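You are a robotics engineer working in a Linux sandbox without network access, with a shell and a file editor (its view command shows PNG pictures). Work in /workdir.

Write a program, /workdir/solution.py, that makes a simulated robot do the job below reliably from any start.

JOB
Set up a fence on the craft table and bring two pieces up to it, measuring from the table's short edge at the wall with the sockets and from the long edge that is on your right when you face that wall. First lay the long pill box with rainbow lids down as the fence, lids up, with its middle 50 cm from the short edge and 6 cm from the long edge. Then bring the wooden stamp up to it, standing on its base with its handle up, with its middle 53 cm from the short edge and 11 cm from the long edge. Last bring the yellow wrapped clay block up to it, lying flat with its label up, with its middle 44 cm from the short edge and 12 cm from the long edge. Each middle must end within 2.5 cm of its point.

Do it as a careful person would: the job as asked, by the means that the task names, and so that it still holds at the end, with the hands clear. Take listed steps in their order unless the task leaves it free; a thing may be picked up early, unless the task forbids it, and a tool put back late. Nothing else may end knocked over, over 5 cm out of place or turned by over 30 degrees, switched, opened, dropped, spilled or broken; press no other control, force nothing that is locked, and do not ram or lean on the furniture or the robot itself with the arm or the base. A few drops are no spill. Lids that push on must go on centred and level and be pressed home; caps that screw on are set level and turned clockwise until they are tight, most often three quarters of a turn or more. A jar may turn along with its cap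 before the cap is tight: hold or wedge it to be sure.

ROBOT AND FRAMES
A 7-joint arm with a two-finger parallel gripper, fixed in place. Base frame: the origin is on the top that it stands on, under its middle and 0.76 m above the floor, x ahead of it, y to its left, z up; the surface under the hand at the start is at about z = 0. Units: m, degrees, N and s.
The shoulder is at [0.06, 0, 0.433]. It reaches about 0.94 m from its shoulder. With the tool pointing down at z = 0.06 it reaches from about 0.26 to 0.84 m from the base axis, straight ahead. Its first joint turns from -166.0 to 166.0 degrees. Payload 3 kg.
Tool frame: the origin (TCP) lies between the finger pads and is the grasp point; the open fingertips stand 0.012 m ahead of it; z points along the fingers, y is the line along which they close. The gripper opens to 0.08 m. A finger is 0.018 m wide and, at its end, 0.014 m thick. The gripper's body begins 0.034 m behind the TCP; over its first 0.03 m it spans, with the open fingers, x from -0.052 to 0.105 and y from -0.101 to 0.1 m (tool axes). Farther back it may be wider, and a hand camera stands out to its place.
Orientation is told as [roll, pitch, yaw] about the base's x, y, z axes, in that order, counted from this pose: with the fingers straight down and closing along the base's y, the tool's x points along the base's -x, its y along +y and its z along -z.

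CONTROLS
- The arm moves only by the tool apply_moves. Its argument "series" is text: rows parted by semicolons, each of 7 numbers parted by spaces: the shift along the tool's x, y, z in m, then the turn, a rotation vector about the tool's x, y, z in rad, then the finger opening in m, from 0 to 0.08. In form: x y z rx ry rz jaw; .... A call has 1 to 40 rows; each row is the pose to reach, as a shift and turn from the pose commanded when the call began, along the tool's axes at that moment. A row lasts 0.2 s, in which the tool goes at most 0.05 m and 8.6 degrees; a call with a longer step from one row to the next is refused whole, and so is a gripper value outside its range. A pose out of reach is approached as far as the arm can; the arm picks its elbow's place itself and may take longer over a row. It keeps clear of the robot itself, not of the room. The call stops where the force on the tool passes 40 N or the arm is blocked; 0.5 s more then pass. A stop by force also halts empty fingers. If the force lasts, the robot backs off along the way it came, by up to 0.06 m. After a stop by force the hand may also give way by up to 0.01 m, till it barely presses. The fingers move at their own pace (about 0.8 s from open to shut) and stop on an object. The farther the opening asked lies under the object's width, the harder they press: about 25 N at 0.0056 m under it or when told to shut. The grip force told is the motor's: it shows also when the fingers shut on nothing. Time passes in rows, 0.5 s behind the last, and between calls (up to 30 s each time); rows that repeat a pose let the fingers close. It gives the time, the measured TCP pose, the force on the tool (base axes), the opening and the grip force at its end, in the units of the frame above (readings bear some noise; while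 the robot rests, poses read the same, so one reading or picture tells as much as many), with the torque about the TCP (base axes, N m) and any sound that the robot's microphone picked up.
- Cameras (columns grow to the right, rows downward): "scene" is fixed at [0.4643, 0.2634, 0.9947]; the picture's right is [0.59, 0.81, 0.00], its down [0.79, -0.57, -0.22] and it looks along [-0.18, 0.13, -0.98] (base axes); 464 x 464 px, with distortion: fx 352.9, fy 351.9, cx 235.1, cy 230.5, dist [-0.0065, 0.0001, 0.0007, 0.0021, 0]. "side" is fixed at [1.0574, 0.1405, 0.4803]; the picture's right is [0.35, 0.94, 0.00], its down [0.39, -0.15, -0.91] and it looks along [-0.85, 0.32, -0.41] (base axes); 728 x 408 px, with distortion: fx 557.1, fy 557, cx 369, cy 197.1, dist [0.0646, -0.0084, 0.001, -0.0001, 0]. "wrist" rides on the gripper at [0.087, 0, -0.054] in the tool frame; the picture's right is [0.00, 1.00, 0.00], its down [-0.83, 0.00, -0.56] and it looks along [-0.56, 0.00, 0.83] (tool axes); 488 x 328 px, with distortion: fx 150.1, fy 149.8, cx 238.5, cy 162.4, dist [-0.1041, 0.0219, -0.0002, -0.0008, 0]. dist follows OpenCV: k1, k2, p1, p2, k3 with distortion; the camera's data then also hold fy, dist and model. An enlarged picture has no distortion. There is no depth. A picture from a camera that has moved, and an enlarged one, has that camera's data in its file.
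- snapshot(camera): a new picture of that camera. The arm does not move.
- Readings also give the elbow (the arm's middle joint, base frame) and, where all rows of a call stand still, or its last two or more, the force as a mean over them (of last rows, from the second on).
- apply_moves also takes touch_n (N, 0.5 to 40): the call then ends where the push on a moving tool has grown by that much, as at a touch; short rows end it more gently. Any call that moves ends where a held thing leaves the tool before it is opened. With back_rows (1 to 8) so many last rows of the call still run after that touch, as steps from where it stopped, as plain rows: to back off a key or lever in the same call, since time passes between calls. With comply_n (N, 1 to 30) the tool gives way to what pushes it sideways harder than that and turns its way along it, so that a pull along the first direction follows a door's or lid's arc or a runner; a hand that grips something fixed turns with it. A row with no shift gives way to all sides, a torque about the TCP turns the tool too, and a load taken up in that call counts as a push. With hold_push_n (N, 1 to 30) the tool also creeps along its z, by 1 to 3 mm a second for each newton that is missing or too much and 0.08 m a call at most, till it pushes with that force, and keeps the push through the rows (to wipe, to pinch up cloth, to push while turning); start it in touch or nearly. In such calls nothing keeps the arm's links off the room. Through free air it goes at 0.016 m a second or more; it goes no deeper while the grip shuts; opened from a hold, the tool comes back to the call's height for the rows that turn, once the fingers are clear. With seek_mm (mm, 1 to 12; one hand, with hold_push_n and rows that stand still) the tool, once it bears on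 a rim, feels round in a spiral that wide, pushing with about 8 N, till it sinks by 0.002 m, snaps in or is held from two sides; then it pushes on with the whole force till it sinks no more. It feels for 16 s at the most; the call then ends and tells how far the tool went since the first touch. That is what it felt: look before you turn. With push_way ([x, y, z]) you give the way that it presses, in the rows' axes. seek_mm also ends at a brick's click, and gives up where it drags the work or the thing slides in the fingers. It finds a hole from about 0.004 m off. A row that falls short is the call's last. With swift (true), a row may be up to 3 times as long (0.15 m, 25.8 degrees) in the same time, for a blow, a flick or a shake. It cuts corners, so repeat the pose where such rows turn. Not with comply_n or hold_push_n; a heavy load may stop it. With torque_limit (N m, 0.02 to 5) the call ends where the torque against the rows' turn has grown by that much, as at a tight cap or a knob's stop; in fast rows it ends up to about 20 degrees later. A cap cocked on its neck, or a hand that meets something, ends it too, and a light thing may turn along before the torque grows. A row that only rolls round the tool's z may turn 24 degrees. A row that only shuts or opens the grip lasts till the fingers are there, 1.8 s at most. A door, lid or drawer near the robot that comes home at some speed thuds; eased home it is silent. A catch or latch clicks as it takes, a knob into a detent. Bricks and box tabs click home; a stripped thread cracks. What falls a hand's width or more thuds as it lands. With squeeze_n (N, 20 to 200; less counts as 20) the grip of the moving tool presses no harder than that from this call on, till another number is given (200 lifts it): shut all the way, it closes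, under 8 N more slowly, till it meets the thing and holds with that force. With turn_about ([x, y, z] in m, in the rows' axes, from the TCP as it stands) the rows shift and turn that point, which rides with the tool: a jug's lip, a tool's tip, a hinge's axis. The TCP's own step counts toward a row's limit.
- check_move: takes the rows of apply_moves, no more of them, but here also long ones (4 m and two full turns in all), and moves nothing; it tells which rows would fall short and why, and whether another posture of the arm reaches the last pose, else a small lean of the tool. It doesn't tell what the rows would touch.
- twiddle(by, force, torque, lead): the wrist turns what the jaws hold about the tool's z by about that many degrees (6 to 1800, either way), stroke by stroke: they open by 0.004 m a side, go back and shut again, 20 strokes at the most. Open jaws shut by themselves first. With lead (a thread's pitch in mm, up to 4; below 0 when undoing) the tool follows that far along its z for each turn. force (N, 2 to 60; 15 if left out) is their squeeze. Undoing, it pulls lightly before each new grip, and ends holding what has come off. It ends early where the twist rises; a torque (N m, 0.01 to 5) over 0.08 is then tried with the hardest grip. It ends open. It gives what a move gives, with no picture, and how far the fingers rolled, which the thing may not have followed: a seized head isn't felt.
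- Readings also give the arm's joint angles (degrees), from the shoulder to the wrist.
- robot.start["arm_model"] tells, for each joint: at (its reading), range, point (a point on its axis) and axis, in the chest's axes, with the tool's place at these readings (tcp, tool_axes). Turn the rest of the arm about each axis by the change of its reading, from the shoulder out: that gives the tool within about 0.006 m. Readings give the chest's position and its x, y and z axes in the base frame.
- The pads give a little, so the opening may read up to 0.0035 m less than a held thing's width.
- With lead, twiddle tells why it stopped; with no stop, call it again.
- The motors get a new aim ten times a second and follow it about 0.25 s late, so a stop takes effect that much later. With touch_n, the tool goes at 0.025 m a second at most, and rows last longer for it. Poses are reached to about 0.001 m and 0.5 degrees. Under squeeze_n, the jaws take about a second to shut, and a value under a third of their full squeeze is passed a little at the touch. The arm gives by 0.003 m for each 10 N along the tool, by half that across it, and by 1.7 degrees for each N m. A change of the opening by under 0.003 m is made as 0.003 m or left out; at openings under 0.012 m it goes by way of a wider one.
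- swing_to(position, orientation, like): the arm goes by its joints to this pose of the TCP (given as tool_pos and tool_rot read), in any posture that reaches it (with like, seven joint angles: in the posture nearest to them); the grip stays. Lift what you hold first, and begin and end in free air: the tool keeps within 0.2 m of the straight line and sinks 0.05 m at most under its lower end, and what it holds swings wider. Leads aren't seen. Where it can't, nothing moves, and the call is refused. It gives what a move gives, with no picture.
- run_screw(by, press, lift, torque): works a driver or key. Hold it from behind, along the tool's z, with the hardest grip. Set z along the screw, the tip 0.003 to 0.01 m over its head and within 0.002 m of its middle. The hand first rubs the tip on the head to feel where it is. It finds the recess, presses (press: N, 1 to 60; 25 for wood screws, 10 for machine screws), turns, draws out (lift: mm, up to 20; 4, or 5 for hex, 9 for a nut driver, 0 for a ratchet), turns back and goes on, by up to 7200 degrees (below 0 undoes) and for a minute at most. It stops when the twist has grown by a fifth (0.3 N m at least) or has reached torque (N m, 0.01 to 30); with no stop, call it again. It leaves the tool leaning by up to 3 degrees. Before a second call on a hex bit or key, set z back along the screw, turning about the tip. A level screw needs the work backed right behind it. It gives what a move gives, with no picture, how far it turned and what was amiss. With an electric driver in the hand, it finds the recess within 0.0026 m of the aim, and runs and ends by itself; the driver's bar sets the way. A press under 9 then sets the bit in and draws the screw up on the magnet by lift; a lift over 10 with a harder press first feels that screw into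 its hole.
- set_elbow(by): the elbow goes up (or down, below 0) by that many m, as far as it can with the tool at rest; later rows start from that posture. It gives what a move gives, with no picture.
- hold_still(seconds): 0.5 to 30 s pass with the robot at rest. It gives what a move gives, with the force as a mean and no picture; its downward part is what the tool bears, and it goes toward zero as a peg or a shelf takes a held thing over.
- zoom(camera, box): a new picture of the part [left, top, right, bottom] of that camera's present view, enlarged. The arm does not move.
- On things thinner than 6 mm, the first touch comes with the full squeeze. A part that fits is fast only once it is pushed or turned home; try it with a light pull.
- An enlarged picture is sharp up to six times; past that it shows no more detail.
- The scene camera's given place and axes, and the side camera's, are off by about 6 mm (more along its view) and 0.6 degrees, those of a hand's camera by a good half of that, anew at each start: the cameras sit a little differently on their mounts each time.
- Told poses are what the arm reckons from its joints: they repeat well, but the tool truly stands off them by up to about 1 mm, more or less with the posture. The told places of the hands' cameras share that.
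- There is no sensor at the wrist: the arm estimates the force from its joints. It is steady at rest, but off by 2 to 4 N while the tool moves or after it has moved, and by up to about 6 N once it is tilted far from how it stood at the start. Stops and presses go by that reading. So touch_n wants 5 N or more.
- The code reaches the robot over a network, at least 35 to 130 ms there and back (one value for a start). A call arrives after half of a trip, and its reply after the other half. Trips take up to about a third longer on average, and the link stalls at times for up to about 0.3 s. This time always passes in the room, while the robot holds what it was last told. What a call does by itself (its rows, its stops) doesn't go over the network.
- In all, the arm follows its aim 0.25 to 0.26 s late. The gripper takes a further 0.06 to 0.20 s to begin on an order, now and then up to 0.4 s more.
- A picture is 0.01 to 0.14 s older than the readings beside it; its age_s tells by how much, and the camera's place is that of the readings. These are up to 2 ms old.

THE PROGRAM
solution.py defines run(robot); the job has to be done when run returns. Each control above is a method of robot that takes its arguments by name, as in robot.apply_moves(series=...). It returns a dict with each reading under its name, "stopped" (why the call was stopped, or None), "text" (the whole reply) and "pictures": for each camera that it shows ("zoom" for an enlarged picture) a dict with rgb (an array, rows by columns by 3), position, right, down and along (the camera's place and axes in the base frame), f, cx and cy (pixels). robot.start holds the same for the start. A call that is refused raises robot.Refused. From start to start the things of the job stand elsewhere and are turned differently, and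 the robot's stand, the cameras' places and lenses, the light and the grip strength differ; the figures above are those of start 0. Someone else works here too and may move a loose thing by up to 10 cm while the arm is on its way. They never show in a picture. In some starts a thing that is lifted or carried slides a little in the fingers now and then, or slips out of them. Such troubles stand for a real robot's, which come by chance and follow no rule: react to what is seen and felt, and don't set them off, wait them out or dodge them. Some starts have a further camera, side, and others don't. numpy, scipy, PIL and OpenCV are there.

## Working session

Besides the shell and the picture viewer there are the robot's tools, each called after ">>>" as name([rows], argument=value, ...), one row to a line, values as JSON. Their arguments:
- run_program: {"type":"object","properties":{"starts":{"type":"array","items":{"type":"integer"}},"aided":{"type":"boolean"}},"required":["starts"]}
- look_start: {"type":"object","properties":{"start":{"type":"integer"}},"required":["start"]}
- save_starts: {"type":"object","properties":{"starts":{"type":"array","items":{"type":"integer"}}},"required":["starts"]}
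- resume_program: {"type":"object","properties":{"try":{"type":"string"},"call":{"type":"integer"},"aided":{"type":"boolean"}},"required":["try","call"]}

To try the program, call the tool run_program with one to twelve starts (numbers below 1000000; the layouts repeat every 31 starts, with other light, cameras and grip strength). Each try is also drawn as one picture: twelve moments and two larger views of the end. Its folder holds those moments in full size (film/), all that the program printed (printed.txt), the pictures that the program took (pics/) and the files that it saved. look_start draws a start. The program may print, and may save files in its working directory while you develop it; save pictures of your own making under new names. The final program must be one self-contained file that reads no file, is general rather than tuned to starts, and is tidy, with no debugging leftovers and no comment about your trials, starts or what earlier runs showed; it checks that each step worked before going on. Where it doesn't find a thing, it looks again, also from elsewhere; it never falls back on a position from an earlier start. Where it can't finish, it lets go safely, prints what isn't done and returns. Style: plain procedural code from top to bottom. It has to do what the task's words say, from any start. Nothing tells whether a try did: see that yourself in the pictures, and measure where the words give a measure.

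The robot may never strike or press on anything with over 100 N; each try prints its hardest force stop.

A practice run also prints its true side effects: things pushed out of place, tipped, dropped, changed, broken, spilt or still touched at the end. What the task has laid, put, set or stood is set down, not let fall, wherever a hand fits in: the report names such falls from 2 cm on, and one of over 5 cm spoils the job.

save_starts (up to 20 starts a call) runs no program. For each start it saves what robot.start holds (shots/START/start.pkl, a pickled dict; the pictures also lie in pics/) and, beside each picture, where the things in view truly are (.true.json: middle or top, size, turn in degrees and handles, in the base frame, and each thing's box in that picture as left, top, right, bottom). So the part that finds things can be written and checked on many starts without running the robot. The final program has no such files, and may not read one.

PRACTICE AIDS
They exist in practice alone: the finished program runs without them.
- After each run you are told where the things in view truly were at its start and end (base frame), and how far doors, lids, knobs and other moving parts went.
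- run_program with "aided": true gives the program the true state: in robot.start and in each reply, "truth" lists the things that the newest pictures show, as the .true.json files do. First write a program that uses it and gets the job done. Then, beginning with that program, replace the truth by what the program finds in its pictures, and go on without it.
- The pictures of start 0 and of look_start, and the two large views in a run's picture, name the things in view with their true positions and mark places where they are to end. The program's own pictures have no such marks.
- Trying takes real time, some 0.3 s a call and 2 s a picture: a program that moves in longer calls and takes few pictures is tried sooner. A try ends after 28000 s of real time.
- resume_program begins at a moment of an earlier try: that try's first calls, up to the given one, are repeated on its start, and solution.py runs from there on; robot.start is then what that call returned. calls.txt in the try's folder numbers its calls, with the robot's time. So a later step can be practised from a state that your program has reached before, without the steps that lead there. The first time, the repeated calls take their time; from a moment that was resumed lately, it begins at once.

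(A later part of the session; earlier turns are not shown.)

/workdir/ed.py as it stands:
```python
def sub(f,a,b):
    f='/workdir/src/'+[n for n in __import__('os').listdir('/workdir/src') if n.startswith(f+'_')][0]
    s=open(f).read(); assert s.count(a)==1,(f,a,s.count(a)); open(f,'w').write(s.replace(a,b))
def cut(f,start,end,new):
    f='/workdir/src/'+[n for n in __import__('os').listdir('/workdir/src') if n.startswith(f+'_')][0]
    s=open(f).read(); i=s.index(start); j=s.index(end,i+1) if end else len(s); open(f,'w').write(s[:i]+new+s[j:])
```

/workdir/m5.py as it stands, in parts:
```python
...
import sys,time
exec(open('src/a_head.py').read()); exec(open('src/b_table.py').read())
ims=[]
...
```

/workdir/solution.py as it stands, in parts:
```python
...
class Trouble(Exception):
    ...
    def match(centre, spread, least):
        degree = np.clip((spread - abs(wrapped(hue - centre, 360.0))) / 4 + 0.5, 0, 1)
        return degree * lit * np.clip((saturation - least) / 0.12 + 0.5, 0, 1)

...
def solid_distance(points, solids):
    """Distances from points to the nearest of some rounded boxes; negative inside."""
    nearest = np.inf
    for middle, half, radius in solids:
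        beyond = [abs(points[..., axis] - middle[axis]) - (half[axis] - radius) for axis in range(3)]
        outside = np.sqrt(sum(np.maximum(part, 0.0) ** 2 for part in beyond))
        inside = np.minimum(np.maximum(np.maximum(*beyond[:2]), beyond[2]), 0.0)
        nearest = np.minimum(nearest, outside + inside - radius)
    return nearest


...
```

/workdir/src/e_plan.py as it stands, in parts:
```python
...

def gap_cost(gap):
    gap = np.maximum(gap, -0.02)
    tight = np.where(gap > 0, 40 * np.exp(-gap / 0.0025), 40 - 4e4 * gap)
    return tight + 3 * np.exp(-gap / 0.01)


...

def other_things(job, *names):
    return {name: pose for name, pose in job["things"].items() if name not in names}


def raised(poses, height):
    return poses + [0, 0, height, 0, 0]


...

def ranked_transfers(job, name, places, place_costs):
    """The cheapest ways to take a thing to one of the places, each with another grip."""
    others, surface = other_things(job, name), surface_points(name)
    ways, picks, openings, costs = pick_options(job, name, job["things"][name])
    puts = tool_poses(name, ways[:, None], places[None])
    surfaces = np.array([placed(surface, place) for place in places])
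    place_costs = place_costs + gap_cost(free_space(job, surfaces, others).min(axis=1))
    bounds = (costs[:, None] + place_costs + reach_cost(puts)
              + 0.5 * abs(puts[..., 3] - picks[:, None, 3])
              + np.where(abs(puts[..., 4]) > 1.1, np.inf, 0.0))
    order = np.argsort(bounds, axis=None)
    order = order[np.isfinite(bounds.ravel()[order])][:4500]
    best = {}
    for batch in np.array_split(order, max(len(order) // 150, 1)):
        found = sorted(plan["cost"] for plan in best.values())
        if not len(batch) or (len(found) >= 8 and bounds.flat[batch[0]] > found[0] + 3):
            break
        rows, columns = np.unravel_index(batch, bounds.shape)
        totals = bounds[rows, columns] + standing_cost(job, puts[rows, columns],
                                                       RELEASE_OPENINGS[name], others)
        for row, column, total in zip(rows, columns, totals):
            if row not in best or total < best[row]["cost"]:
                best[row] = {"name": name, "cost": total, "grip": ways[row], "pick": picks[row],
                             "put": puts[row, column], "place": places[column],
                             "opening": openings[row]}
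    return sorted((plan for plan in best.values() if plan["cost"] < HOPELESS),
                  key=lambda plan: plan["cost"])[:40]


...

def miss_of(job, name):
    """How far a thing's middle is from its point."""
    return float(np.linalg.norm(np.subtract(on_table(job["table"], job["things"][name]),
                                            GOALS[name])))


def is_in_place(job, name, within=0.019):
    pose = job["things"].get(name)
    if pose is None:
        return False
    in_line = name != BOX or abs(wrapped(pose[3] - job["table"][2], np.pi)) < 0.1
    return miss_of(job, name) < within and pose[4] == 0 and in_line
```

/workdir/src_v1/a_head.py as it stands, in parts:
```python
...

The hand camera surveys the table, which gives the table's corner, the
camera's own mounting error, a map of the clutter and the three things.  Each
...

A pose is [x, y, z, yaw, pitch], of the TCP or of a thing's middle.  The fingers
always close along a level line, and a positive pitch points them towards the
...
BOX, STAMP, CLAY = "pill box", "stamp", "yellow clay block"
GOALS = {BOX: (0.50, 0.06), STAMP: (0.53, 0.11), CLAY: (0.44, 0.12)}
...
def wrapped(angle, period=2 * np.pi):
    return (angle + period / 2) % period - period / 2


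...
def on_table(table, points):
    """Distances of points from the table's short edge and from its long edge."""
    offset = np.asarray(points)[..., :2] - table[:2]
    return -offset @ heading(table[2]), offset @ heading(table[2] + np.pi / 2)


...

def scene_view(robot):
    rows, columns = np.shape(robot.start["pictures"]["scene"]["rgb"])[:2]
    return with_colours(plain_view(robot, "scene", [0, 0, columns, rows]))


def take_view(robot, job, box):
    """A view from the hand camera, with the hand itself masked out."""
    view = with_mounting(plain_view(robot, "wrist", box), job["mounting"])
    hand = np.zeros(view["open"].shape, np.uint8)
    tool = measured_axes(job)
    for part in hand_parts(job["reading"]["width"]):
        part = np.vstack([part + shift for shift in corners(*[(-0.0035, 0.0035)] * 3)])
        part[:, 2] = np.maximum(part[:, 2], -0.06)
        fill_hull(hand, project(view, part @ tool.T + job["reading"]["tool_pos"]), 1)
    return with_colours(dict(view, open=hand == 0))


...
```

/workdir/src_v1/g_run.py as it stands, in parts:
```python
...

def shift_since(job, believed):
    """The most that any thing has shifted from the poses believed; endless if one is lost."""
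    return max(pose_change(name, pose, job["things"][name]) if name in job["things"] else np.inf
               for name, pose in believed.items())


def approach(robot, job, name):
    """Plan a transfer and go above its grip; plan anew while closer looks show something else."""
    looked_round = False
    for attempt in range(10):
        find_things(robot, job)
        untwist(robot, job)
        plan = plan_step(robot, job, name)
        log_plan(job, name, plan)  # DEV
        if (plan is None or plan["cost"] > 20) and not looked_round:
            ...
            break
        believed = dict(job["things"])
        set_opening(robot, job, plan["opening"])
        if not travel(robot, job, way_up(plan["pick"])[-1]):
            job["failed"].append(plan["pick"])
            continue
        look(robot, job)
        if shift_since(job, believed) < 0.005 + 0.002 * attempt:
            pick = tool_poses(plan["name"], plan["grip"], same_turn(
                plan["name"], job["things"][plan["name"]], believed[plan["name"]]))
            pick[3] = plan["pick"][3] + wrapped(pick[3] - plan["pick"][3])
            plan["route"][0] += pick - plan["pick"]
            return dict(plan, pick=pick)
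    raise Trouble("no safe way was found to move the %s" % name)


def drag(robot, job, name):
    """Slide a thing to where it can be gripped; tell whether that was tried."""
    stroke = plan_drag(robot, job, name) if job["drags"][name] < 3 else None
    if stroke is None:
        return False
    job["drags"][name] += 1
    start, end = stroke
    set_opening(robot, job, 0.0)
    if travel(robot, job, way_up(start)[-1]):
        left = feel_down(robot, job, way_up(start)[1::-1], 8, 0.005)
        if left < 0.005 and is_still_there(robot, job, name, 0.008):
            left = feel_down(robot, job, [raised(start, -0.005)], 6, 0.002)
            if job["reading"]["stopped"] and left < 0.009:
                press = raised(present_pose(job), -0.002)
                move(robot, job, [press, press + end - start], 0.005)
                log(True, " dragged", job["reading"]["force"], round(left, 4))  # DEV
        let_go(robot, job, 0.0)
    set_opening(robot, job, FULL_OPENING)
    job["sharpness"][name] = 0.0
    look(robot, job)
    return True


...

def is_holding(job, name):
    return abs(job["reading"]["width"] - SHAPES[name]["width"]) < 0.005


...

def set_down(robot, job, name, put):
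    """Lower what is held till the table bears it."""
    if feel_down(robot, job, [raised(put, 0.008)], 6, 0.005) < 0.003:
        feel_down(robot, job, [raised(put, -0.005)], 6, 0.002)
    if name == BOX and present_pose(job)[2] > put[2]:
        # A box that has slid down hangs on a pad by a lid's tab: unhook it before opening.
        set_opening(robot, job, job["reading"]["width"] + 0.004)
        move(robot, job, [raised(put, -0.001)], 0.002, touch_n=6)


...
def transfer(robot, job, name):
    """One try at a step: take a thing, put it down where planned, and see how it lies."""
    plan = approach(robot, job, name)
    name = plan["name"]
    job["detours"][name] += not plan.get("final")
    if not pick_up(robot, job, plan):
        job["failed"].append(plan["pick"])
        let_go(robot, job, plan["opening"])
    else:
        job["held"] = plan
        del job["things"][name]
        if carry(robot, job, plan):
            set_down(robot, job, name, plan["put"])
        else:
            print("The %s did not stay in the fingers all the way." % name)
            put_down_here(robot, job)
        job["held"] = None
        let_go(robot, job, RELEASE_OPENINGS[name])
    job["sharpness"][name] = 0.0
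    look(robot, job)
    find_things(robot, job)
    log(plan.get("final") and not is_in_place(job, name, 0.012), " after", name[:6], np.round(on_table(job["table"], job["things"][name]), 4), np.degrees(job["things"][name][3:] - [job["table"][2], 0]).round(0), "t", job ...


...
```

```bash
cd /workdir && python - <<'E'
import re
def reorder(path, order):
    s=open(path).read()
    blocks=re.split(r'\n\n\n(?=def |class |# ---|[A-Z_]+ ?[=,])', s)
    name=lambda b: (re.match(r'def (\w+)',b) or [0,None])[1]
    idx=[i for i,b in enumerate(blocks) if name(b) in order]
    by={name(b):b.rstrip('\n') for b in blocks if name(b) in order}
    assert len(idx)==len(order)
    for i,n in zip(idx,order): blocks[i]=by[n]
    open(path,'w').write('\n\n\n'.join(blocks).rstrip('\n')+'\n')
reorder('src/a_head.py',['with_colours','scene_view','take_view'])
reorder('src/g_run.py',['shift_since','same_turn','is_still_there','is_holding','feel_down','let_go','drag','approach','pick_up','carry','set_down','put_down_here','transfer'])
from ed import *
cut('e','def miss_of',None,'')
s=open('src/e_plan.py').read().rstrip('\n')+'\n'; open('src/e_plan.py','w').write(s)
sub('e','def gap_cost(gap):','''def miss_of(job, name):
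    """How far a thing's middle is from its point."""
    return float(np.linalg.norm(np.subtract(on_table(job["table"], job["things"][name]),
                                            GOALS[name])))


def is_in_place(job, name, within=0.019):
    pose = job["things"].get(name)
    if pose is None:
        return False
    in_line = name != BOX or abs(wrapped(pose[3] - job["table"][2], np.pi)) < 0.1
    return miss_of(job, name) < within and pose[4] == 0 and in_line


def gap_cost(gap):''')
cut('a','The hand camera surveys','A pose is','''The scene camera shows roughly how the table lies.  The hand camera then surveys
it, which gives the table's corner, the camera's own mounting error, a map of the
clutter and the three things.  Each thing in turn is looked at closely, gripped,
carried low, set down by touch and measured again.  One that lies where the
fingers do not fit round it is first slid into the open.

''')
sub('d','''        beyond = [abs(points[..., axis] - middle[axis]) - (half[axis] - radius) for axis in range(3)]''','''        beyond = [abs(points[..., axis] - middle[axis]) - half[axis] + radius for axis in range(3)]''')
E
./build.sh final; awk 'length>100{print FILENAME": "FNR": "length}' solution.py; grep -n -i "DEV\|log(\|log_plan\|pickle\|open(" solution.py; python -m pyflakes solution.py 2>&1 | head; python - <<'E'
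import ast,re
src=open('/workdir/solution.py').read(); t=ast.parse(src)
defs={}
for n in t.body:
    if isinstance(n,(ast.FunctionDef,ast.ClassDef)): defs[n.name]=n.lineno
    elif isinstance(n,ast.Assign):
        for x in ast.walk(n.targets[0]):
            if isinstance(x,ast.Name): defs[x.id]=n.lineno
uses={}
for x in ast.walk(t):
    if isinstance(x,ast.Name) and isinstance(x.ctx,ast.Load): uses.setdefault(x.id,[]).append(x.lineno)
print('unused',[d for d in defs if d not in uses])
print('used before def',[(d,min(uses[d]),l) for d,l in defs.items() if d in uses and min(uses[d])<l])
for f in ast.walk(t):
    if isinstance(f,ast.FunctionDef):
        st={x.id for x in ast.walk(f) if isinstance(x,ast.Name) and isinstance(x.ctx,ast.Store)}|{a.arg for a in f.args.args}
        ld={x.id for x in ast.walk(f) if isinstance(x,ast.Name) and isinstance(x.ctx,ast.Load)}
        if st-ld-{'_'}: print(f.name,st-ld)
E
sed -n '/- handling/,$p' solution.py
```

```text
1496 solution.py
solution.py: 703: 101
637:    grey = np.log(sample(view["smooth"].mean(axis=-1), pixels) + 0.02)
python3.13: No module named pyflakes
unused ['run']
used before def [('other_things', 855, 877), ('is_in_place', 1054, 1129), ('drag', 1321, 1340), ('same_turn', 1332, 1362), ('is_still_there', 1350, 1368), ('feel_down', 1349, 1377), ('let_go', 1355, 1425), ('put_down_here', 1448, 1456)]
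# ---------------------------------------------------------------- handling

def shift_since(job, believed):
    """The most that any thing has shifted from the poses believed; endless if one is lost."""
    return max(pose_change(name, pose, job["things"][name]) if name in job["things"] else np.inf
               for name, pose in believed.items())


def approach(robot, job, name):
    """Plan a transfer and go above its grip; plan anew while closer looks show something else."""
    looked_round = False
    for attempt in range(10):
        find_things(robot, job)
        untwist(robot, job)
        plan = plan_step(robot, job, name)
        if (plan is None or plan["cost"] > 20) and not looked_round:
            looked_round = True
            for pose in poses_round(job["things"][name], 0.2):
                if travel(robot, job, pose):
                    look(robot, job)
            continue
        if (plan is None or plan["cost"] > 35) and drag(robot, job, name):
            continue
        if plan is None:
            break
        believed = dict(job["things"])
        set_opening(robot, job, plan["opening"])
        if not travel(robot, job, way_up(plan["pick"])[-1]):
            job["failed"].append(plan["pick"])
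            continue
        look(robot, job)
        if shift_since(job, believed) < 0.005 + 0.002 * attempt:
            pick = tool_poses(plan["name"], plan["grip"], same_turn(
                plan["name"], job["things"][plan["name"]], believed[plan["name"]]))
            pick[3] = plan["pick"][3] + wrapped(pick[3] - plan["pick"][3])
            plan["route"][0] += pick - plan["pick"]
            return dict(plan, pick=pick)
    raise Trouble("no safe way was found to move the %s" % name)


def drag(robot, job, name):
    """Slide a thing to where it can be gripped; tell whether that was tried."""
    stroke = plan_drag(robot, job, name) if job["drags"][name] < 3 else None
    if stroke is None:
        return False
    job["drags"][name] += 1
    start, end = stroke
    set_opening(robot, job, 0.0)
    if travel(robot, job, way_up(start)[-1]):
        left = feel_down(robot, job, way_up(start)[1::-1], 8, 0.005)
        if left < 0.005 and is_still_there(robot, job, name, 0.008):
            left = feel_down(robot, job, [raised(start, -0.005)], 6, 0.002)
            if job["reading"]["stopped"] and left < 0.009:
                press = raised(present_pose(job), -0.002)
                move(robot, job, [press, press + end - start], 0.005)
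        let_go(robot, job, 0.0)
    set_opening(robot, job, FULL_OPENING)
    job["sharpness"][name] = 0.0
    look(robot, job)
    return True


def same_turn(name, pose, like):
    """The pose, turned by the thing's symmetry to lie nearest to another."""
    yaw = like[3] + wrapped(pose[3] - like[3], SHAPES[name]["turn_period"])
    return np.r_[pose[:3], yaw, pose[4]]


def is_still_there(robot, job, name, within):
    """Whether a picture from close by shows the thing where it is believed to be."""
    pose = job["things"][name]
    view = take_view(robot, job, WIDE_VIEW)
    view["evidence"] = colour_evidence(view, job["table"])
    sighting = refine(view, name, pose, table_freedoms(name))
    return sighting["fit"] > 0.3 and pose_change(name, pose, sighting["pose"]) < within


def feel_down(robot, job, waypoints, force, step):
    """Go down through the waypoints till the tool touches something; tell the height left."""
    for _ in range(4):
        before = present_pose(job)[2]
        ahead = [pose for pose in waypoints[:-1] if pose[2] < before] + [waypoints[-1]]
        move(robot, job, ahead, step, touch_n=force)
        left = present_pose(job)[2] - waypoints[-1][2]
        if not job["reading"]["stopped"] or left < 0.008 or before - present_pose(job)[2] < 0.003:
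            break
    return left


def is_holding(job, name):
    return abs(job["reading"]["width"] - SHAPES[name]["width"]) < 0.005


def pick_up(robot, job, plan):
    """Go down round the thing, seeing on the way that it is still there, and grip it."""
    name = plan["name"]
    for waypoints, within in ((way_up(plan["pick"])[1::-1], 0.008), ([plan["pick"]], 0.012)):
        if feel_down(robot, job, waypoints, 8, 0.005) > 0.005:
            print("The hand met something on its way down to the %s." % name)
            return False
        if not is_still_there(robot, job, name, within):
            print("The %s is not under the fingers." % name)
            return False
    set_opening(robot, job, 0.0)
    return is_holding(job, name)


def carry(robot, job, plan):
    """Lift the thing a little and carry it over its place; tell whether it is still held."""
    name = plan["name"]
    arrived = move(robot, job, plan["route"][:1], 0.01) and is_holding(job, name)
    arrived = arrived and move(robot, job, plan["route"][1:], 0.02)
    return arrived and is_holding(job, name)


def set_down(robot, job, name, put):
    """Lower what is held till the table bears it."""
    if feel_down(robot, job, [raised(put, 0.008)], 6, 0.005) < 0.003:
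        feel_down(robot, job, [raised(put, -0.005)], 6, 0.002)
    if name == BOX and present_pose(job)[2] > put[2]:
        # A box that has slid down hangs on a pad by a lid's tab: unhook it before opening.
        set_opening(robot, job, job["reading"]["width"] + 0.004)
        move(robot, job, [raised(put, -0.001)], 0.002, touch_n=6)


def let_go(robot, job, opening):
    """Open the fingers and take them straight up."""
    set_opening(robot, job, opening)
    up = way_up(present_pose(job))
    move(robot, job, up[:1], 0.012)
    move(robot, job, up[1:])


def transfer(robot, job, name):
    """One try at a step: take a thing, put it down where planned, and see how it lies."""
    plan = approach(robot, job, name)
    name = plan["name"]
    job["detours"][name] += not plan.get("final")
    if not pick_up(robot, job, plan):
        job["failed"].append(plan["pick"])
        let_go(robot, job, plan["opening"])
    else:
        job["held"] = plan
        del job["things"][name]
        if carry(robot, job, plan):
            set_down(robot, job, name, plan["put"])
        else:
            print("The %s did not stay in the fingers all the way." % name)
            put_down_here(robot, job)
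        job["held"] = None
        let_go(robot, job, RELEASE_OPENINGS[name])
    job["sharpness"][name] = 0.0
    look(robot, job)
    find_things(robot, job)


def put_down_here(robot, job):
    """If the fingers still hold the thing, set it down right below them."""
    job["reading"] = robot.hold_still(seconds=0.8)
    if job["reading"]["width"] > 0.01:
        plan, here = job["held"], present_pose(job)
        set_down(robot, job, plan["name"], raised(here, plan["put"][2] - here[2]))


def stand_back(robot, job):
    """Lift the hand well clear and take a last look at the fence."""
    for pose in poses_round(table_point(job["table"], *GOALS[STAMP]), 0.24)[1:]:
        if travel(robot, job, pose):
            return look(robot, job)


def run(robot):
    job = {"reading": robot.start, "opening": FULL_OPENING, "mounting": np.zeros(6),
           "table": None, "things": {}, "sharpness": {}, "held": None,
           "detours": dict.fromkeys(GOALS, 0), "drags": dict.fromkeys(GOALS, 0),
           "failed": [], "bumps": 0, "mapped": [],
           "free": np.zeros(MAP_SHAPE, bool), "hits": np.zeros(MAP_SHAPE, np.uint8)}
    try:
        survey(robot, job)
        for _ in range(16):
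            if all(is_in_place(job, name) for name in GOALS):
                stand_back(robot, job)
                find_things(robot, job)
            undone = [name for name in GOALS if not is_in_place(job, name)]
            if not undone:
                break
            transfer(robot, job, undone[0])
    except (Trouble, robot.Refused) as trouble:
        print("Stopped: %s." % trouble)
        if job["held"] is not None:
            put_down_here(robot, job)
            let_go(robot, job, RELEASE_OPENINGS[job["held"]["name"]])
    for name in GOALS:
        if is_in_place(job, name, TOLERANCE):
            print("The %s is %.1f cm from its point." % (name, 100 * miss_of(job, name)))
        else:
            print("Not done: the %s is not in its place." % name)Traceback (most recent call last):
  File "<stdin>", line 12, in <module>
  File "<stdin>", line 8, in reorder
AssertionError
```

```bash
cd /workdir && cat > lint.py <<'E'
import ast,re
src=open('/workdir/solution.py').read(); t=ast.parse(src)
defs={}
for n in t.body:
    if isinstance(n,(ast.FunctionDef,ast.ClassDef)): defs[n.name]=n.lineno
    elif isinstance(n,ast.Assign):
        for x in ast.walk(n.targets[0]):
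            if isinstance(x,ast.Name): defs[x.id]=n.lineno
uses={}
for x in ast.walk(t):
    if isinstance(x,ast.Name) and isinstance(x.ctx,ast.Load): uses.setdefault(x.id,[]).append(x.lineno)
print('unused',[d for d in defs if d not in uses])
print('used before def',[(d,min(uses[d]),l) for d,l in defs.items() if d in uses and min(uses[d])<l])
import builtins
allst={x.id for x in ast.walk(t) if isinstance(x,ast.Name) and isinstance(x.ctx,ast.Store)}|{x.arg for x in ast.walk(t) if isinstance(x,ast.arg)}|{x.name for x in ast.walk(t) if isinstance(x,(ast.FunctionDef,ast.ClassDef,ast.ExceptHandler))}|{(x.asname or x.name) for x in ast.walk(t) if isinstance(x,ast.alias)}|set(dir(builtins))
print('undefined',set(uses)-allst)
for f in ast.walk(t):
    if isinstance(f,ast.FunctionDef):
        st={x.id for x in ast.walk(f) if isinstance(x,ast.Name) and isinstance(x.ctx,ast.Store)}|{a.arg for a in f.args.args}
        ld={x.id for x in ast.walk(f) if isinstance(x,ast.Name) and isinstance(x.ctx,ast.Load)}
        if st-ld-{'_'}: print(f.name,st-ld)
print('long',[i for i,l in enumerate(src.split('\n'),1) if len(l)>100])
E
python - <<'E'
import re
def reorder(path, order):
    s=open(path).read()
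    blocks=re.split(r'\n\n\n(?=def |class |# ---|[A-Z_]+ ?[=,])', s)
    name=lambda b: (re.match(r'def (\w+)',b) or [0,None])[1]
    idx=[i for i,b in enumerate(blocks) if name(b) in order]
    by={name(b):b.rstrip('\n') for b in blocks if name(b) in order}
    assert len(idx)==len(order),(set(order)-set(by))
    for i,n in zip(idx,order): blocks[i]=by[n]
    open(path,'w').write('\n\n\n'.join(blocks).rstrip('\n')+'\n')
reorder('src/g_run.py',['same_turn','is_still_there','is_holding','feel_down','let_go','drag','approach','pick_up','carry','set_down','put_down_here','transfer'])
from ed import *
cut('e','def miss_of',None,'')
s=open('src/e_plan.py').read().rstrip('\n')+'\n'; open('src/e_plan.py','w').write(s)
cut('e','def other_things','def raised','')
sub('e','def gap_cost(gap):','''def miss_of(job, name):
    """How far a thing's middle is from its point."""
    return float(np.linalg.norm(np.subtract(on_table(job["table"], job["things"][name]),
                                            GOALS[name])))


def is_in_place(job, name, within=0.019):
    pose = job["things"].get(name)
    if pose is None:
        return False
    in_line = name != BOX or abs(wrapped(pose[3] - job["table"][2], np.pi)) < 0.1
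    return miss_of(job, name) < within and pose[4] == 0 and in_line


def other_things(job, *names):
    return {name: pose for name, pose in job["things"].items() if name not in names}


def gap_cost(gap):''')
cut('a','The hand camera surveys','A pose is','''The scene camera shows roughly how the table lies.  The hand camera then surveys
it, which gives the table's corner, the camera's own mounting error, a map of the
clutter and the three things.  Each thing in turn is looked at closely, gripped,
carried low, set down by touch and measured again.  One that lies where the
fingers do not fit round it is first slid into the open.

''')
sub('d','''        beyond = [abs(points[..., axis] - middle[axis]) - (half[axis] - radius) for axis in range(3)]''','''        beyond = [abs(points[..., axis] - middle[axis]) - half[axis] + radius for axis in range(3)]''')
E
./build.sh final; python lint.py; ./build.sh
```

```text
1497 solution.py
unused ['run']
used before def []
undefined set()
long []
1520 solution.py
```

>>> run_program(starts=[33,35,38,39,40,44,45,46,48,50,62,80])

```text
start 33: the program ran to its end; ended at 154 s after 103 calls; force stops 0; side effects: none; picture: runs/022_start33/film.png
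truly, at the start (base frame, m): pill box middle [0.377, 0.048, 0.011], turned 0.0 degrees; craft table top [0.2, 0.19, 0.0], turned 0.0 degrees; rubber stamp middle [0.424, -0.094, 0.039], turned 90.0 degrees; wrapped clay block middle [0.657, 0.13, 0.008], turned -59.0 degrees; sunday lid middle [0.455, 0.047, 0.024], turned to -0.0 degrees (shut 0.0, open 125.0); saturday lid middle [0.429, 0.047, 0.024], turned to -0.0 degrees (shut 0.0, open 125.0); glass eye middle [0.517, 0.162, 0.006], turned 40.0 degrees; friday lid middle [0.403, 0.047, 0.024], turned to -0.0 degrees (shut 0.0, open 125.0); glass eye middle [0.47, 0.167, 0.006], turned 0.0 degrees; glass eye middle [0.515, 0.193, 0.006], turned 120.0 degrees; glass eye middle [0.461, 0.187, 0.006], turned 80.0 degrees; thursday lid middle [0.377, 0.047, 0.024], turned to -0.0 degrees (shut 0.0, open 125.0); finished eye tray middle [0.49, 0.205, 0.005], turned 0.0 degrees; glass eye middle [0.502, 0.217, 0.006], turned -160.0 degrees; dial middle [0.63, 0.26, 0.048], turned to 0.0 degrees (shut 0.0, open 355.0); glass eye middle [0.472, 0.222, 0.006], turned 160.0 degrees
truly, at the end (base frame, m): pill box middle [0.551, -0.123, 0.011], turned 0.0 degrees; craft table top [0.2, 0.19, 0.0], turned 0.0 degrees; rubber stamp middle [0.516, -0.069, 0.039], turned -4.0 degrees; wrapped clay block middle [0.61, -0.057, 0.008], turned 75.0 degrees; tuesday lid middle [0.499, -0.125, 0.024], turned to -0.0 degrees (shut 0.0, open 125.0); wednesday lid middle [0.525, -0.125, 0.024], turned to -0.0 degrees (shut 0.0, open 125.0); monday lid middle [0.473, -0.125, 0.024], turned to -0.0 degrees (shut 0.0, open 125.0); thursday lid middle [0.551, -0.124, 0.024], turned to -0.0 degrees (shut 0.0, open 125.0); friday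 lid middle [0.577, -0.124, 0.024], turned to -0.0 degrees (shut 0.0, open 125.0); saturday lid middle [0.603, -0.124, 0.024], turned to -0.0 degrees (shut 0.0, open 125.0); sunday lid middle [0.629, -0.124, 0.024], turned to -0.0 degrees (shut 0.0, open 125.0); glass eye middle [0.517, 0.162, 0.006], turned 40.0 degrees; glass eye middle [0.47, 0.167, 0.006], turned 0.0 degrees; glass eye middle [0.461, 0.187, 0.006], turned 80.0 degrees; glass eye middle [0.515, 0.193, 0.006], turned 120.0 degrees; finished eye tray middle [0.49, 0.205, 0.005], turned 0.0 degrees
truly, parts that move: sunday lid turns from 0 (shut) to 125 (open) degrees: -0 at the start, -0 to -0 on the way, -0 at the end; saturday lid turns from 0 (shut) to 125 (open) degrees: -0 at the start, -0 to -0 on the way, -0 at the end; friday lid turns from 0 (shut) to 125 (open) degrees: -0 at the start, -0 to -0 on the way, -0 at the end; thursday lid turns from 0 (shut) to 125 (open) degrees: -0 at the start, -0 to -0 on the way, -0 at the end; dial turns from 0 (shut) to 355 (open) degrees: 0 at the start, 0 to 0 on the way, 0 at the end; wednesday lid turns from 0 (shut) to 125 (open) degrees: -0 at the start, -0 to -0 on the way, -0 at the end; tuesday lid turns from 0 (shut) to 125 (open) degrees: -0 at the start, -0 to -0 on the way, -0 at the end; monday lid turns from 0 (shut) to 125 (open) degrees: -0 at the start, -0 to -0 on the way, -0 at the end
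 close yellow z 0.057 fit -0.37 sight 1.00 [-21.5  32.    0.  -14.    0. ]
The yellow clay block is not under the fingers.
The yellow clay block is no longer where it was.
 after yellow [0.4504 0.3373] [123.   0.] t 114.5
The pill box is 0.3 cm from its point.
The stamp is 0.4 cm from its point.
The yellow clay block is 0.3 cm from its point.

start 35: the program ran to its end; ended at 133 s after 93 calls; force stops 0; side effects: none; picture: runs/022_start35/film.png
truly, at the start (base frame, m): pill box middle [0.257, 0.447, 0.011], turned 45.0 degrees; craft table top [-0.028, 0.311, 0.0], turned 45.0 degrees; rubber stamp middle [0.331, 0.233, 0.039], turned 135.0 degrees; wrapped clay block middle [0.435, 0.582, 0.008], turned -138.0 degrees; thursday lid middle [0.258, 0.446, 0.024], turned to -0.0 degrees (shut 0.0, open 125.0); wednesday lid middle [0.24, 0.428, 0.024], turned to -0.0 degrees (shut 0.0, open 125.0); friday lid middle [0.276, 0.465, 0.024], turned to -0.0 degrees (shut 0.0, open 125.0); tuesday lid middle [0.221, 0.409, 0.024], turned to -0.0 degrees (shut 0.0, open 125.0); saturday lid middle [0.295, 0.483, 0.024], turned to -0.0 degrees (shut 0.0, open 125.0); monday lid middle [0.203, 0.391, 0.024], turned to -0.0 degrees (shut 0.0, open 125.0); sunday lid middle [0.313, 0.501, 0.024], turned to -0.0 degrees (shut 0.0, open 125.0); glass eye middle [0.215, 0.516, 0.006], turned 85.0 degrees; glass eye middle [0.179, 0.486, 0.006], turned 45.0 degrees; glass eye middle [0.158, 0.494, 0.006], turned 125.0 degrees; glass eye middle [0.193, 0.536, 0.006], turned 165.0 degrees; finished eye tray middle [0.166, 0.527, 0.005], turned 45.0 degrees
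truly, at the end (base frame, m): pill box middle [0.436, 0.335, 0.011], turned 45.0 degrees; craft table top [-0.028, 0.311, 0.0], turned 45.0 degrees; rubber stamp middle [0.376, 0.35, 0.039], turned -136.0 degrees; wrapped clay block middle [0.433, 0.428, 0.008], turned 119.0 degrees; tuesday lid middle [0.4, 0.297, 0.024], turned to -0.0 degrees (shut 0.0, open 125.0); wednesday lid middle [0.418, 0.316, 0.024], turned to -0.0 degrees (shut 0.0, open 125.0); monday lid middle [0.381, 0.279, 0.024], turned to -0.0 degrees (shut 0.0, open 125.0); thursday lid middle [0.437, 0.334, 0.024], turned to -0.0 degrees (shut 0.0, open 125.0); friday lid middle [0.455, 0.352, 0.024], turned to -0.0 degrees (shut 0.0, open 125.0); saturday lid middle [0.473, 0.371, 0.024], turned to -0.0 degrees (shut 0.0, open 125.0); sunday lid middle [0.492, 0.389, 0.024], turned to -0.0 degrees (shut 0.0, open 125.0); glass eye middle [0.215, 0.516, 0.006], turned 85.0 degrees; glass eye middle [0.179, 0.486, 0.006], turned 45.0 degrees; glass eye middle [0.158, 0.494, 0.006], turned 125.0 degrees; glass eye middle [0.193, 0.536, 0.006], turned 165.0 degrees; finished eye tray middle [0.166, 0.527, 0.005], turned 45.0 degrees
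truly, parts that move: thursday lid turns from 0 (shut) to 125 (open) degrees: -0 at the start, -0 to -0 on the way, -0 at the end; wednesday lid turns from 0 (shut) to 125 (open) degrees: -0 at the start, -0 to -0 on the way, -0 at the end; friday lid turns from 0 (shut) to 125 (open) degrees: -0 at the start, -0 to -0 on the way, -0 at the end; tuesday lid turns from 0 (shut) to 125 (open) degrees: -0 at the start, -0 to -0 on the way, -0 at the end; saturday lid turns from 0 (shut) to 125 (open) degrees: -0 at the start, -0 to -0 on the way, -0 at the end; monday lid turns from 0 (shut) to 125 (open) degrees: -0 at the start, -0 to -0 on the way, -0 at the end; sunday lid turns from 0 (shut) to 125 (open) degrees: -0 at the start, -0 to -0 on the way, -0 at the end; mixer switch turns from -12 (shut) to 12 (open) degrees: -12 at the start, -12 to -12 on the way, -12 at the end
The pill box is 0.3 cm from its point.
The stamp is 0.2 cm from its point.
The yellow clay block is 0.4 cm from its point.

start 38: the program ran to its end; ended at 144 s after 98 calls; force stops 0; side effects: none; picture: runs/022_start38/film.png
truly, at the start (base frame, m): pill box middle [0.319, 0.068, 0.011], turned 0.0 degrees; craft table top [0.15, 0.24, 0.0], turned 0.0 degrees; rubber stamp middle [0.337, 0.14, 0.039], turned 90.0 degrees; wrapped clay block middle [0.513, 0.068, 0.008], turned -1.0 degrees; sunday lid middle [0.397, 0.067, 0.024], turned to -0.0 degrees (shut 0.0, open 125.0); saturday lid middle [0.371, 0.067, 0.024], turned to -0.0 degrees (shut 0.0, open 125.0); friday lid middle [0.345, 0.067, 0.024], turned to -0.0 degrees (shut 0.0, open 125.0); thursday lid middle [0.319, 0.067, 0.024], turned to -0.0 degrees (shut 0.0, open 125.0); wednesday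 lid middle [0.293, 0.067, 0.024], turned to -0.0 degrees (shut 0.0, open 125.0); tuesday lid middle [0.267, 0.067, 0.024], turned to -0.0 degrees (shut 0.0, open 125.0); monday lid middle [0.241, 0.067, 0.024], turned to -0.0 degrees (shut 0.0, open 125.0)
truly, at the end (base frame, m): pill box middle [0.496, -0.073, 0.011], turned -1.0 degrees; rubber stamp middle [0.463, -0.026, 0.039], turned -4.0 degrees; wrapped clay block middle [0.556, -0.004, 0.008], turned -15.0 degrees; wednesday lid middle [0.47, -0.074, 0.024], turned to -0.0 degrees (shut 0.0, open 125.0); tuesday lid middle [0.444, -0.074, 0.024], turned to -0.0 degrees (shut 0.0, open 125.0); thursday lid middle [0.496, -0.074, 0.024], turned to -0.0 degrees (shut 0.0, open 125.0); monday lid middle [0.418, -0.074, 0.024], turned to -0.0 degrees (shut 0.0, open 125.0); friday lid middle [0.522, -0.074, 0.024], turned to -0.0 degrees (shut 0.0, open 125.0); saturday lid middle [0.548, -0.075, 0.024], turned to -0.0 degrees (shut 0.0, open 125.0); sunday lid middle [0.574, -0.075, 0.024], turned to -0.0 degrees (shut 0.0, open 125.0); glass eye middle [0.467, 0.212, 0.006], turned 40.0 degrees; glass eye middle [0.42, 0.217, 0.006], turned 0.0 degrees; glass eye middle [0.411, 0.237, 0.006], turned 80.0 degrees; glass eye middle [0.465, 0.243, 0.006], turned 120.0 degrees; finished eye tray middle [0.44, 0.255, 0.005], turned 0.0 degrees; glass eye middle [0.452, 0.267, 0.006], turned -160.0 degrees
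truly, parts that move: sunday lid turns from 0 (shut) to 125 (open) degrees: -0 at the start, -0 to -0 on the way, -0 at the end; saturday lid turns from 0 (shut) to 125 (open) degrees: -0 at the start, -0 to -0 on the way, -0 at the end; friday lid turns from 0 (shut) to 125 (open) degrees: -0 at the start, -0 to -0 on the way, -0 at the end; thursday lid turns from 0 (shut) to 125 (open) degrees: -0 at the start, -0 to -0 on the way, -0 at the end; wednesday lid turns from 0 (shut) to 125 (open) degrees: -0 at the start, -0 to -0 on the way, -0 at the end; tuesday lid turns from 0 (shut) to 125 (open) degrees: -0 at the start, -0 to -0 on the way, -0 at the end; monday lid turns from 0 (shut) to 125 (open) degrees: -0 at the start, -0 to -0 on the way, -0 at the end; mixer switch turns from -12 (shut) to 12 (open) degrees: -12 at the start, -12 to -12 on the way, -12 at the end
The pill box is 0.3 cm from its point.
The stamp is 0.9 cm from its point.
The yellow clay block is 0.5 cm from its point.

start 39: the program ran to its end; ended at 154 s after 103 calls; force stops 0; side effects: none; picture: runs/022_start39/film.png
truly, at the start (base frame, m): pill box middle [0.467, -0.078, 0.011], turned 0.0 degrees; craft table top [0.35, 0.24, 0.0], turned 0.0 degrees; rubber stamp middle [0.405, 0.128, 0.039], turned 90.0 degrees; wrapped clay block middle [0.754, 0.084, 0.008], turned 60.0 degrees; friday lid middle [0.493, -0.079, 0.024], turned to -0.0 degrees (shut 0.0, open 125.0); saturday lid middle [0.519, -0.079, 0.024], turned to -0.0 degrees (shut 0.0, open 125.0); thursday lid middle [0.467, -0.079, 0.024], turned to -0.0 degrees (shut 0.0, open 125.0); sunday lid middle [0.545, -0.079, 0.024], turned to -0.0 degrees (shut 0.0, open 125.0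); wednesday lid middle [0.441, -0.079, 0.024], turned to -0.0 degrees (shut 0.0, open 125.0); tuesday lid middle [0.415, -0.079, 0.024], turned to -0.0 degrees (shut 0.0, open 125.0); monday lid middle [0.389, -0.079, 0.024], turned to -0.0 degrees (shut 0.0, open 125.0); glass eye middle [0.62, 0.217, 0.006], turned 0.0 degrees; glass eye middle [0.611, 0.237, 0.006], turned 80.0 degrees; wrapped clay block middle [0.329, 0.18, 0.008], turned 0.0 degrees; glass eye middle [0.667, 0.212, 0.006], turned 40.0 degrees; finished eye tray middle [0.64, 0.255, 0.005], turned 0.0 degrees
truly, at the end (base frame, m): pill box middle [0.698, -0.073, 0.011], turned 1.0 degrees; craft table top [0.35, 0.24, 0.0], turned 0.0 degrees; rubber stamp middle [0.665, -0.019, 0.039], turned -1.0 degrees; wrapped clay block middle [0.758, -0.006, 0.008], turned 75.0 degrees; tuesday lid middle [0.646, -0.074, 0.024], turned to -0.0 degrees (shut 0.0, open 125.0); wednesday lid middle [0.672, -0.074, 0.024], turned to -0.0 degrees (shut 0.0, open 125.0); monday lid middle [0.62, -0.075, 0.024], turned to -0.0 degrees (shut 0.0, open 125.0); thursday lid middle [0.698, -0.074, 0.024], turned to -0.0 degrees (shut 0.0, open 125.0); friday lid middle [0.724, -0.073, 0.024], turned to -0.0 degrees (shut 0.0, open 125.0); saturday lid middle [0.75, -0.073, 0.024], turned to -0.0 degrees (shut 0.0, open 125.0); sunday lid middle [0.776, -0.072, 0.024], turned to -0.0 degrees (shut 0.0, open 125.0); glass eye middle [0.667, 0.212, 0.006], turned 40.0 degrees; glass eye middle [0.62, 0.217, 0.006], turned 0.0 degrees; glass eye middle [0.611, 0.237, 0.006], turned 80.0 degrees; glass eye middle [0.665, 0.243, 0.006], turned 120.0 degrees; finished eye tray middle [0.64, 0.255, 0.005], turned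 0.0 degrees
truly, parts that move: friday lid turns from 0 (shut) to 125 (open) degrees: -0 at the start, -0 to -0 on the way, -0 at the end; saturday lid turns from 0 (shut) to 125 (open) degrees: -0 at the start, -0 to -0 on the way, -0 at the end; thursday lid turns from 0 (shut) to 125 (open) degrees: -0 at the start, -0 to -0 on the way, -0 at the end; sunday lid turns from 0 (shut) to 125 (open) degrees: -0 at the start, -0 to -0 on the way, -0 at the end; wednesday lid turns from 0 (shut) to 125 (open) degrees: -0 at the start, -0 to -0 on the way, -0 at the end; tuesday lid turns from 0 (shut) to 125 (open) degrees: -0 at the start, -0 to -0 on the way, -0 at the end; monday lid turns from 0 (shut) to 125 (open) degrees: -0 at the start, -0 to -0 on the way, -0 at the end; mixer switch turns from -12 (shut) to 12 (open) degrees: -12 at the start, -12 to -12 on the way, -12 at the end
The pill box is 0.3 cm from its point.
The stamp is 0.4 cm from its point.
The yellow clay block is 0.4 cm from its point.

start 40: the program ran to its end; ended at 134 s after 93 calls; force stops 0; side effects: none; picture: runs/022_start40/film.png
truly, at the start (base frame, m): pill box middle [0.293, 0.139, 0.011], turned 45.0 degrees; rubber stamp middle [0.449, 0.53, 0.039], turned 135.0 degrees; wrapped clay block middle [0.301, 0.354, 0.008], turned 34.0 degrees; glass eye middle [0.285, 0.521, 0.006], turned 45.0 degrees; glass eye middle [0.264, 0.529, 0.006], turned 125.0 degrees; sunday lid middle [0.349, 0.194, 0.024], turned to -0.0 degrees (shut 0.0, open 125.0); glass eye middle [0.321, 0.551, 0.006], turned 85.0 degrees; glass eye middle [0.247, 0.562, 0.006], turned -155.0 degrees; saturday lid middle [0.331, 0.175, 0.024], turned to -0.0 degrees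 (shut 0.0, open 125.0); finished eye tray middle [0.272, 0.562, 0.005], turned 45.0 degrees; glass eye middle [0.299, 0.571, 0.006], turned 165.0 degrees; glass eye middle [0.273, 0.579, 0.006], turned -115.0 degrees; friday lid middle [0.313, 0.157, 0.024], turned to -0.0 degrees (shut 0.0, open 125.0); glass eye middle [0.236, 0.582, 0.006], turned -75.0 degrees; thursday lid middle [0.294, 0.139, 0.024], turned to -0.0 degrees (shut 0.0, open 125.0); glass eye middle [0.252, 0.606, 0.006], turned -35.0 degrees
truly, at the end (base frame, m): pill box middle [0.543, 0.37, 0.011], turned 45.0 degrees; rubber stamp middle [0.485, 0.387, 0.039], turned 52.0 degrees; wrapped clay block middle [0.538, 0.462, 0.008], turned 30.0 degrees; tuesday lid middle [0.507, 0.333, 0.024], turned to -0.0 degrees (shut 0.0, open 125.0); wednesday lid middle [0.526, 0.351, 0.024], turned to -0.0 degrees (shut 0.0, open 125.0); monday lid middle [0.489, 0.314, 0.024], turned to -0.0 degrees (shut 0.0, open 125.0); thursday lid middle [0.544, 0.37, 0.024], turned to -0.0 degrees (shut 0.0, open 125.0); friday lid middle [0.562, 0.388, 0.024], turned to -0.0 degrees (shut 0.0, open 125.0); saturday lid middle [0.581, 0.407, 0.024], turned to -0.0 degrees (shut 0.0, open 125.0); sunday lid middle [0.599, 0.425, 0.024], turned to -0.0 degrees (shut 0.0, open 125.0); glass eye middle [0.321, 0.551, 0.006], turned 85.0 degrees; glass eye middle [0.285, 0.521, 0.006], turned 45.0 degrees; glass eye middle [0.264, 0.529, 0.006], turned 125.0 degrees; glass eye middle [0.299, 0.571, 0.006], turned 165.0 degrees; finished eye tray middle [0.272, 0.562, 0.005], turned 45.0 degrees; glass eye middle [0.273, 0.579, 0.006], turned -115.0 degrees
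truly, parts that move: sunday lid turns from 0 (shut) to 125 (open) degrees: -0 at the start, -0 to -0 on the way, -0 at the end; saturday lid turns from 0 (shut) to 125 (open) degrees: -0 at the start, -0 to -0 on the way, -0 at the end; friday lid turns from 0 (shut) to 125 (open) degrees: -0 at the start, -0 to -0 on the way, -0 at the end; thursday lid turns from 0 (shut) to 125 (open) degrees: -0 at the start, -0 to -0 on the way, -0 at the end; dial turns from 0 (shut) to 355 (open) degrees: 0 at the start, 0 to 0 on the way, 0 at the end; wednesday lid turns from 0 (shut) to 125 (open) degrees: -0 at the start, -0 to -0 on the way, -0 at the end; tuesday lid turns from 0 (shut) to 125 (open) degrees: -0 at the start, -0 to -0 on the way, -0 at the end; monday lid turns from 0 (shut) to 125 (open) degrees: -0 at the start, -0 to -0 on the way, -0 at the end
 close stamp z 0.099 fit 0.74 sight 1.00 [-0.5  2.5  0.   4.   0. ]
 close stamp z 0.060 fit 0.71 sight 1.00 [-1.  3.  0.  3.  0.]
 feel left 0.0150 stopped in row 3: the force on the tool changed by as much as was aske [0.9, 0.9, 1.4]
The pill box is 0.3 cm from its point.
The stamp is 0.2 cm from its point.
The yellow clay block is 0.5 cm from its point.

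start 44: the program ran to its end; ended at 184 s after 128 calls; force stops 0; side effects: none; picture: runs/022_start44/film.png
truly, at the start (base frame, m): pill box middle [0.318, 0.2, 0.011], turned 45.0 degrees; craft table top [0.042, 0.24, 0.0], turned 45.0 degrees; rubber stamp middle [0.586, 0.501, 0.039], turned 135.0 degrees; wrapped clay block middle [0.379, 0.516, 0.008], turned 108.0 degrees; saturday lid middle [0.355, 0.236, 0.024], turned to -0.0 degrees (shut 0.0, open 125.0); friday lid middle [0.337, 0.218, 0.024], turned to -0.0 degrees (shut 0.0, open 125.0); sunday lid middle [0.373, 0.255, 0.024], turned to -0.0 degrees (shut 0.0, open 125.0); thursday lid middle [0.318, 0.199, 0.024], turned to -0.0 degrees (shut 0.0, open 125.0); wednesday lid middle [0.3, 0.181, 0.024], turned to -0.0 degrees (shut 0.0, open 125.0); tuesday lid middle [0.281, 0.163, 0.024], turned to -0.0 degrees (shut 0.0, open 125.0); monday lid middle [0.263, 0.144, 0.024], turned to -0.0 degrees (shut 0.0, open 125.0)
truly, at the end (base frame, m): pill box middle [0.509, 0.264, 0.011], turned 45.0 degrees; craft table top [0.042, 0.24, 0.0], turned 45.0 degrees; rubber stamp middle [0.447, 0.278, 0.039], turned 45.0 degrees; wrapped clay block middle [0.502, 0.354, 0.008], turned -60.0 degrees; tuesday lid middle [0.473, 0.226, 0.024], turned to -0.0 degrees (shut 0.0, open 125.0); wednesday lid middle [0.491, 0.244, 0.024], turned to -0.0 degrees (shut 0.0, open 125.0); monday lid middle [0.455, 0.207, 0.024], turned to -0.0 degrees (shut 0.0, open 125.0); thursday lid middle [0.509, 0.263, 0.024], turned to -0.0 degrees (shut 0.0, open 125.0); friday lid middle [0.528, 0.282, 0.024], turned to -0.0 degrees (shut 0.0, open 125.0); saturday lid middle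 [0.546, 0.3, 0.024], turned to -0.0 degrees (shut 0.0, open 125.0); sunday lid middle [0.564, 0.319, 0.024], turned to -0.0 degrees (shut 0.0, open 125.0); glass eye middle [0.286, 0.445, 0.006], turned 85.0 degrees; glass eye middle [0.25, 0.415, 0.006], turned 45.0 degrees; wrapped clay block middle [0.185, 0.298, 0.008], turned 45.0 degrees; glass eye middle [0.229, 0.423, 0.006], turned 125.0 degrees; glass eye middle [0.264, 0.465, 0.006], turned 165.0 degrees
truly, parts that move: saturday lid turns from 0 (shut) to 125 (open) degrees: -0 at the start, -0 to -0 on the way, -0 at the end; friday lid turns from 0 (shut) to 125 (open) degrees: -0 at the start, -0 to -0 on the way, -0 at the end; sunday lid turns from 0 (shut) to 125 (open) degrees: -0 at the start, -0 to -0 on the way, -0 at the end; thursday lid turns from 0 (shut) to 125 (open) degrees: -0 at the start, -0 to -0 on the way, -0 at the end; wednesday lid turns from 0 (shut) to 125 (open) degrees: -0 at the start, -0 to -0 on the way, -0 at the end; tuesday lid turns from 0 (shut) to 125 (open) degrees: -0 at the start, -0 to -0 on the way, -0 at the end; monday lid turns from 0 (shut) to 125 (open) degrees: -0 at the start, -0 to -0 on the way, -0 at the end; mixer switch turns from -12 (shut) to 12 (open) degrees: -12 at the start, -12 to -12 on the way, -12 at the end
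 move short [ 0.022  0.035  0.006  0.222 -0.009] stopped in row 13: the held thing left the tool; the command [39.8, 34.5, -1.6, 130.9, 5.0, 13.6, 43.3]
 carried False 0.0 [ 0.469  0.313  0.09  -0.169 -0.009]
The stamp did not stay in the fingers all the way.
 after stamp [0.483  0.1176] [97.  0.] t 95.4
 move short [-0.    -0.     0.001 -0.004 -0.002] stopped in row 4: the held thing left the tool; the commande [47.4, 53.1, 12.0, 100.7, -28.4, 35.1, -28.2]
 carried False 0.0162 [0.377 0.523 0.041 1.881 0.138]
The yellow clay block did not stay in the fingers all the way.
 after yellow [0.4092 0.3346] [77.  0.] t 146.8
The pill box is 0.4 cm from its point.
The stamp is 0.2 cm from its point.
The yellow clay block is 0.3 cm from its point.

start 45: the program ran to its end; ended at 161 s after 109 calls; force stops 0; side effects: none; picture: runs/022_start45/film.png
truly, at the start (base frame, m): pill box middle [0.262, 0.12, 0.011], turned 0.0 degrees; craft table top [0.35, 0.24, 0.0], turned 0.0 degrees; rubber stamp middle [0.636, 0.091, 0.039], turned 90.0 degrees; wrapped clay block middle [0.883, -0.049, 0.008], turned 85.0 degrees
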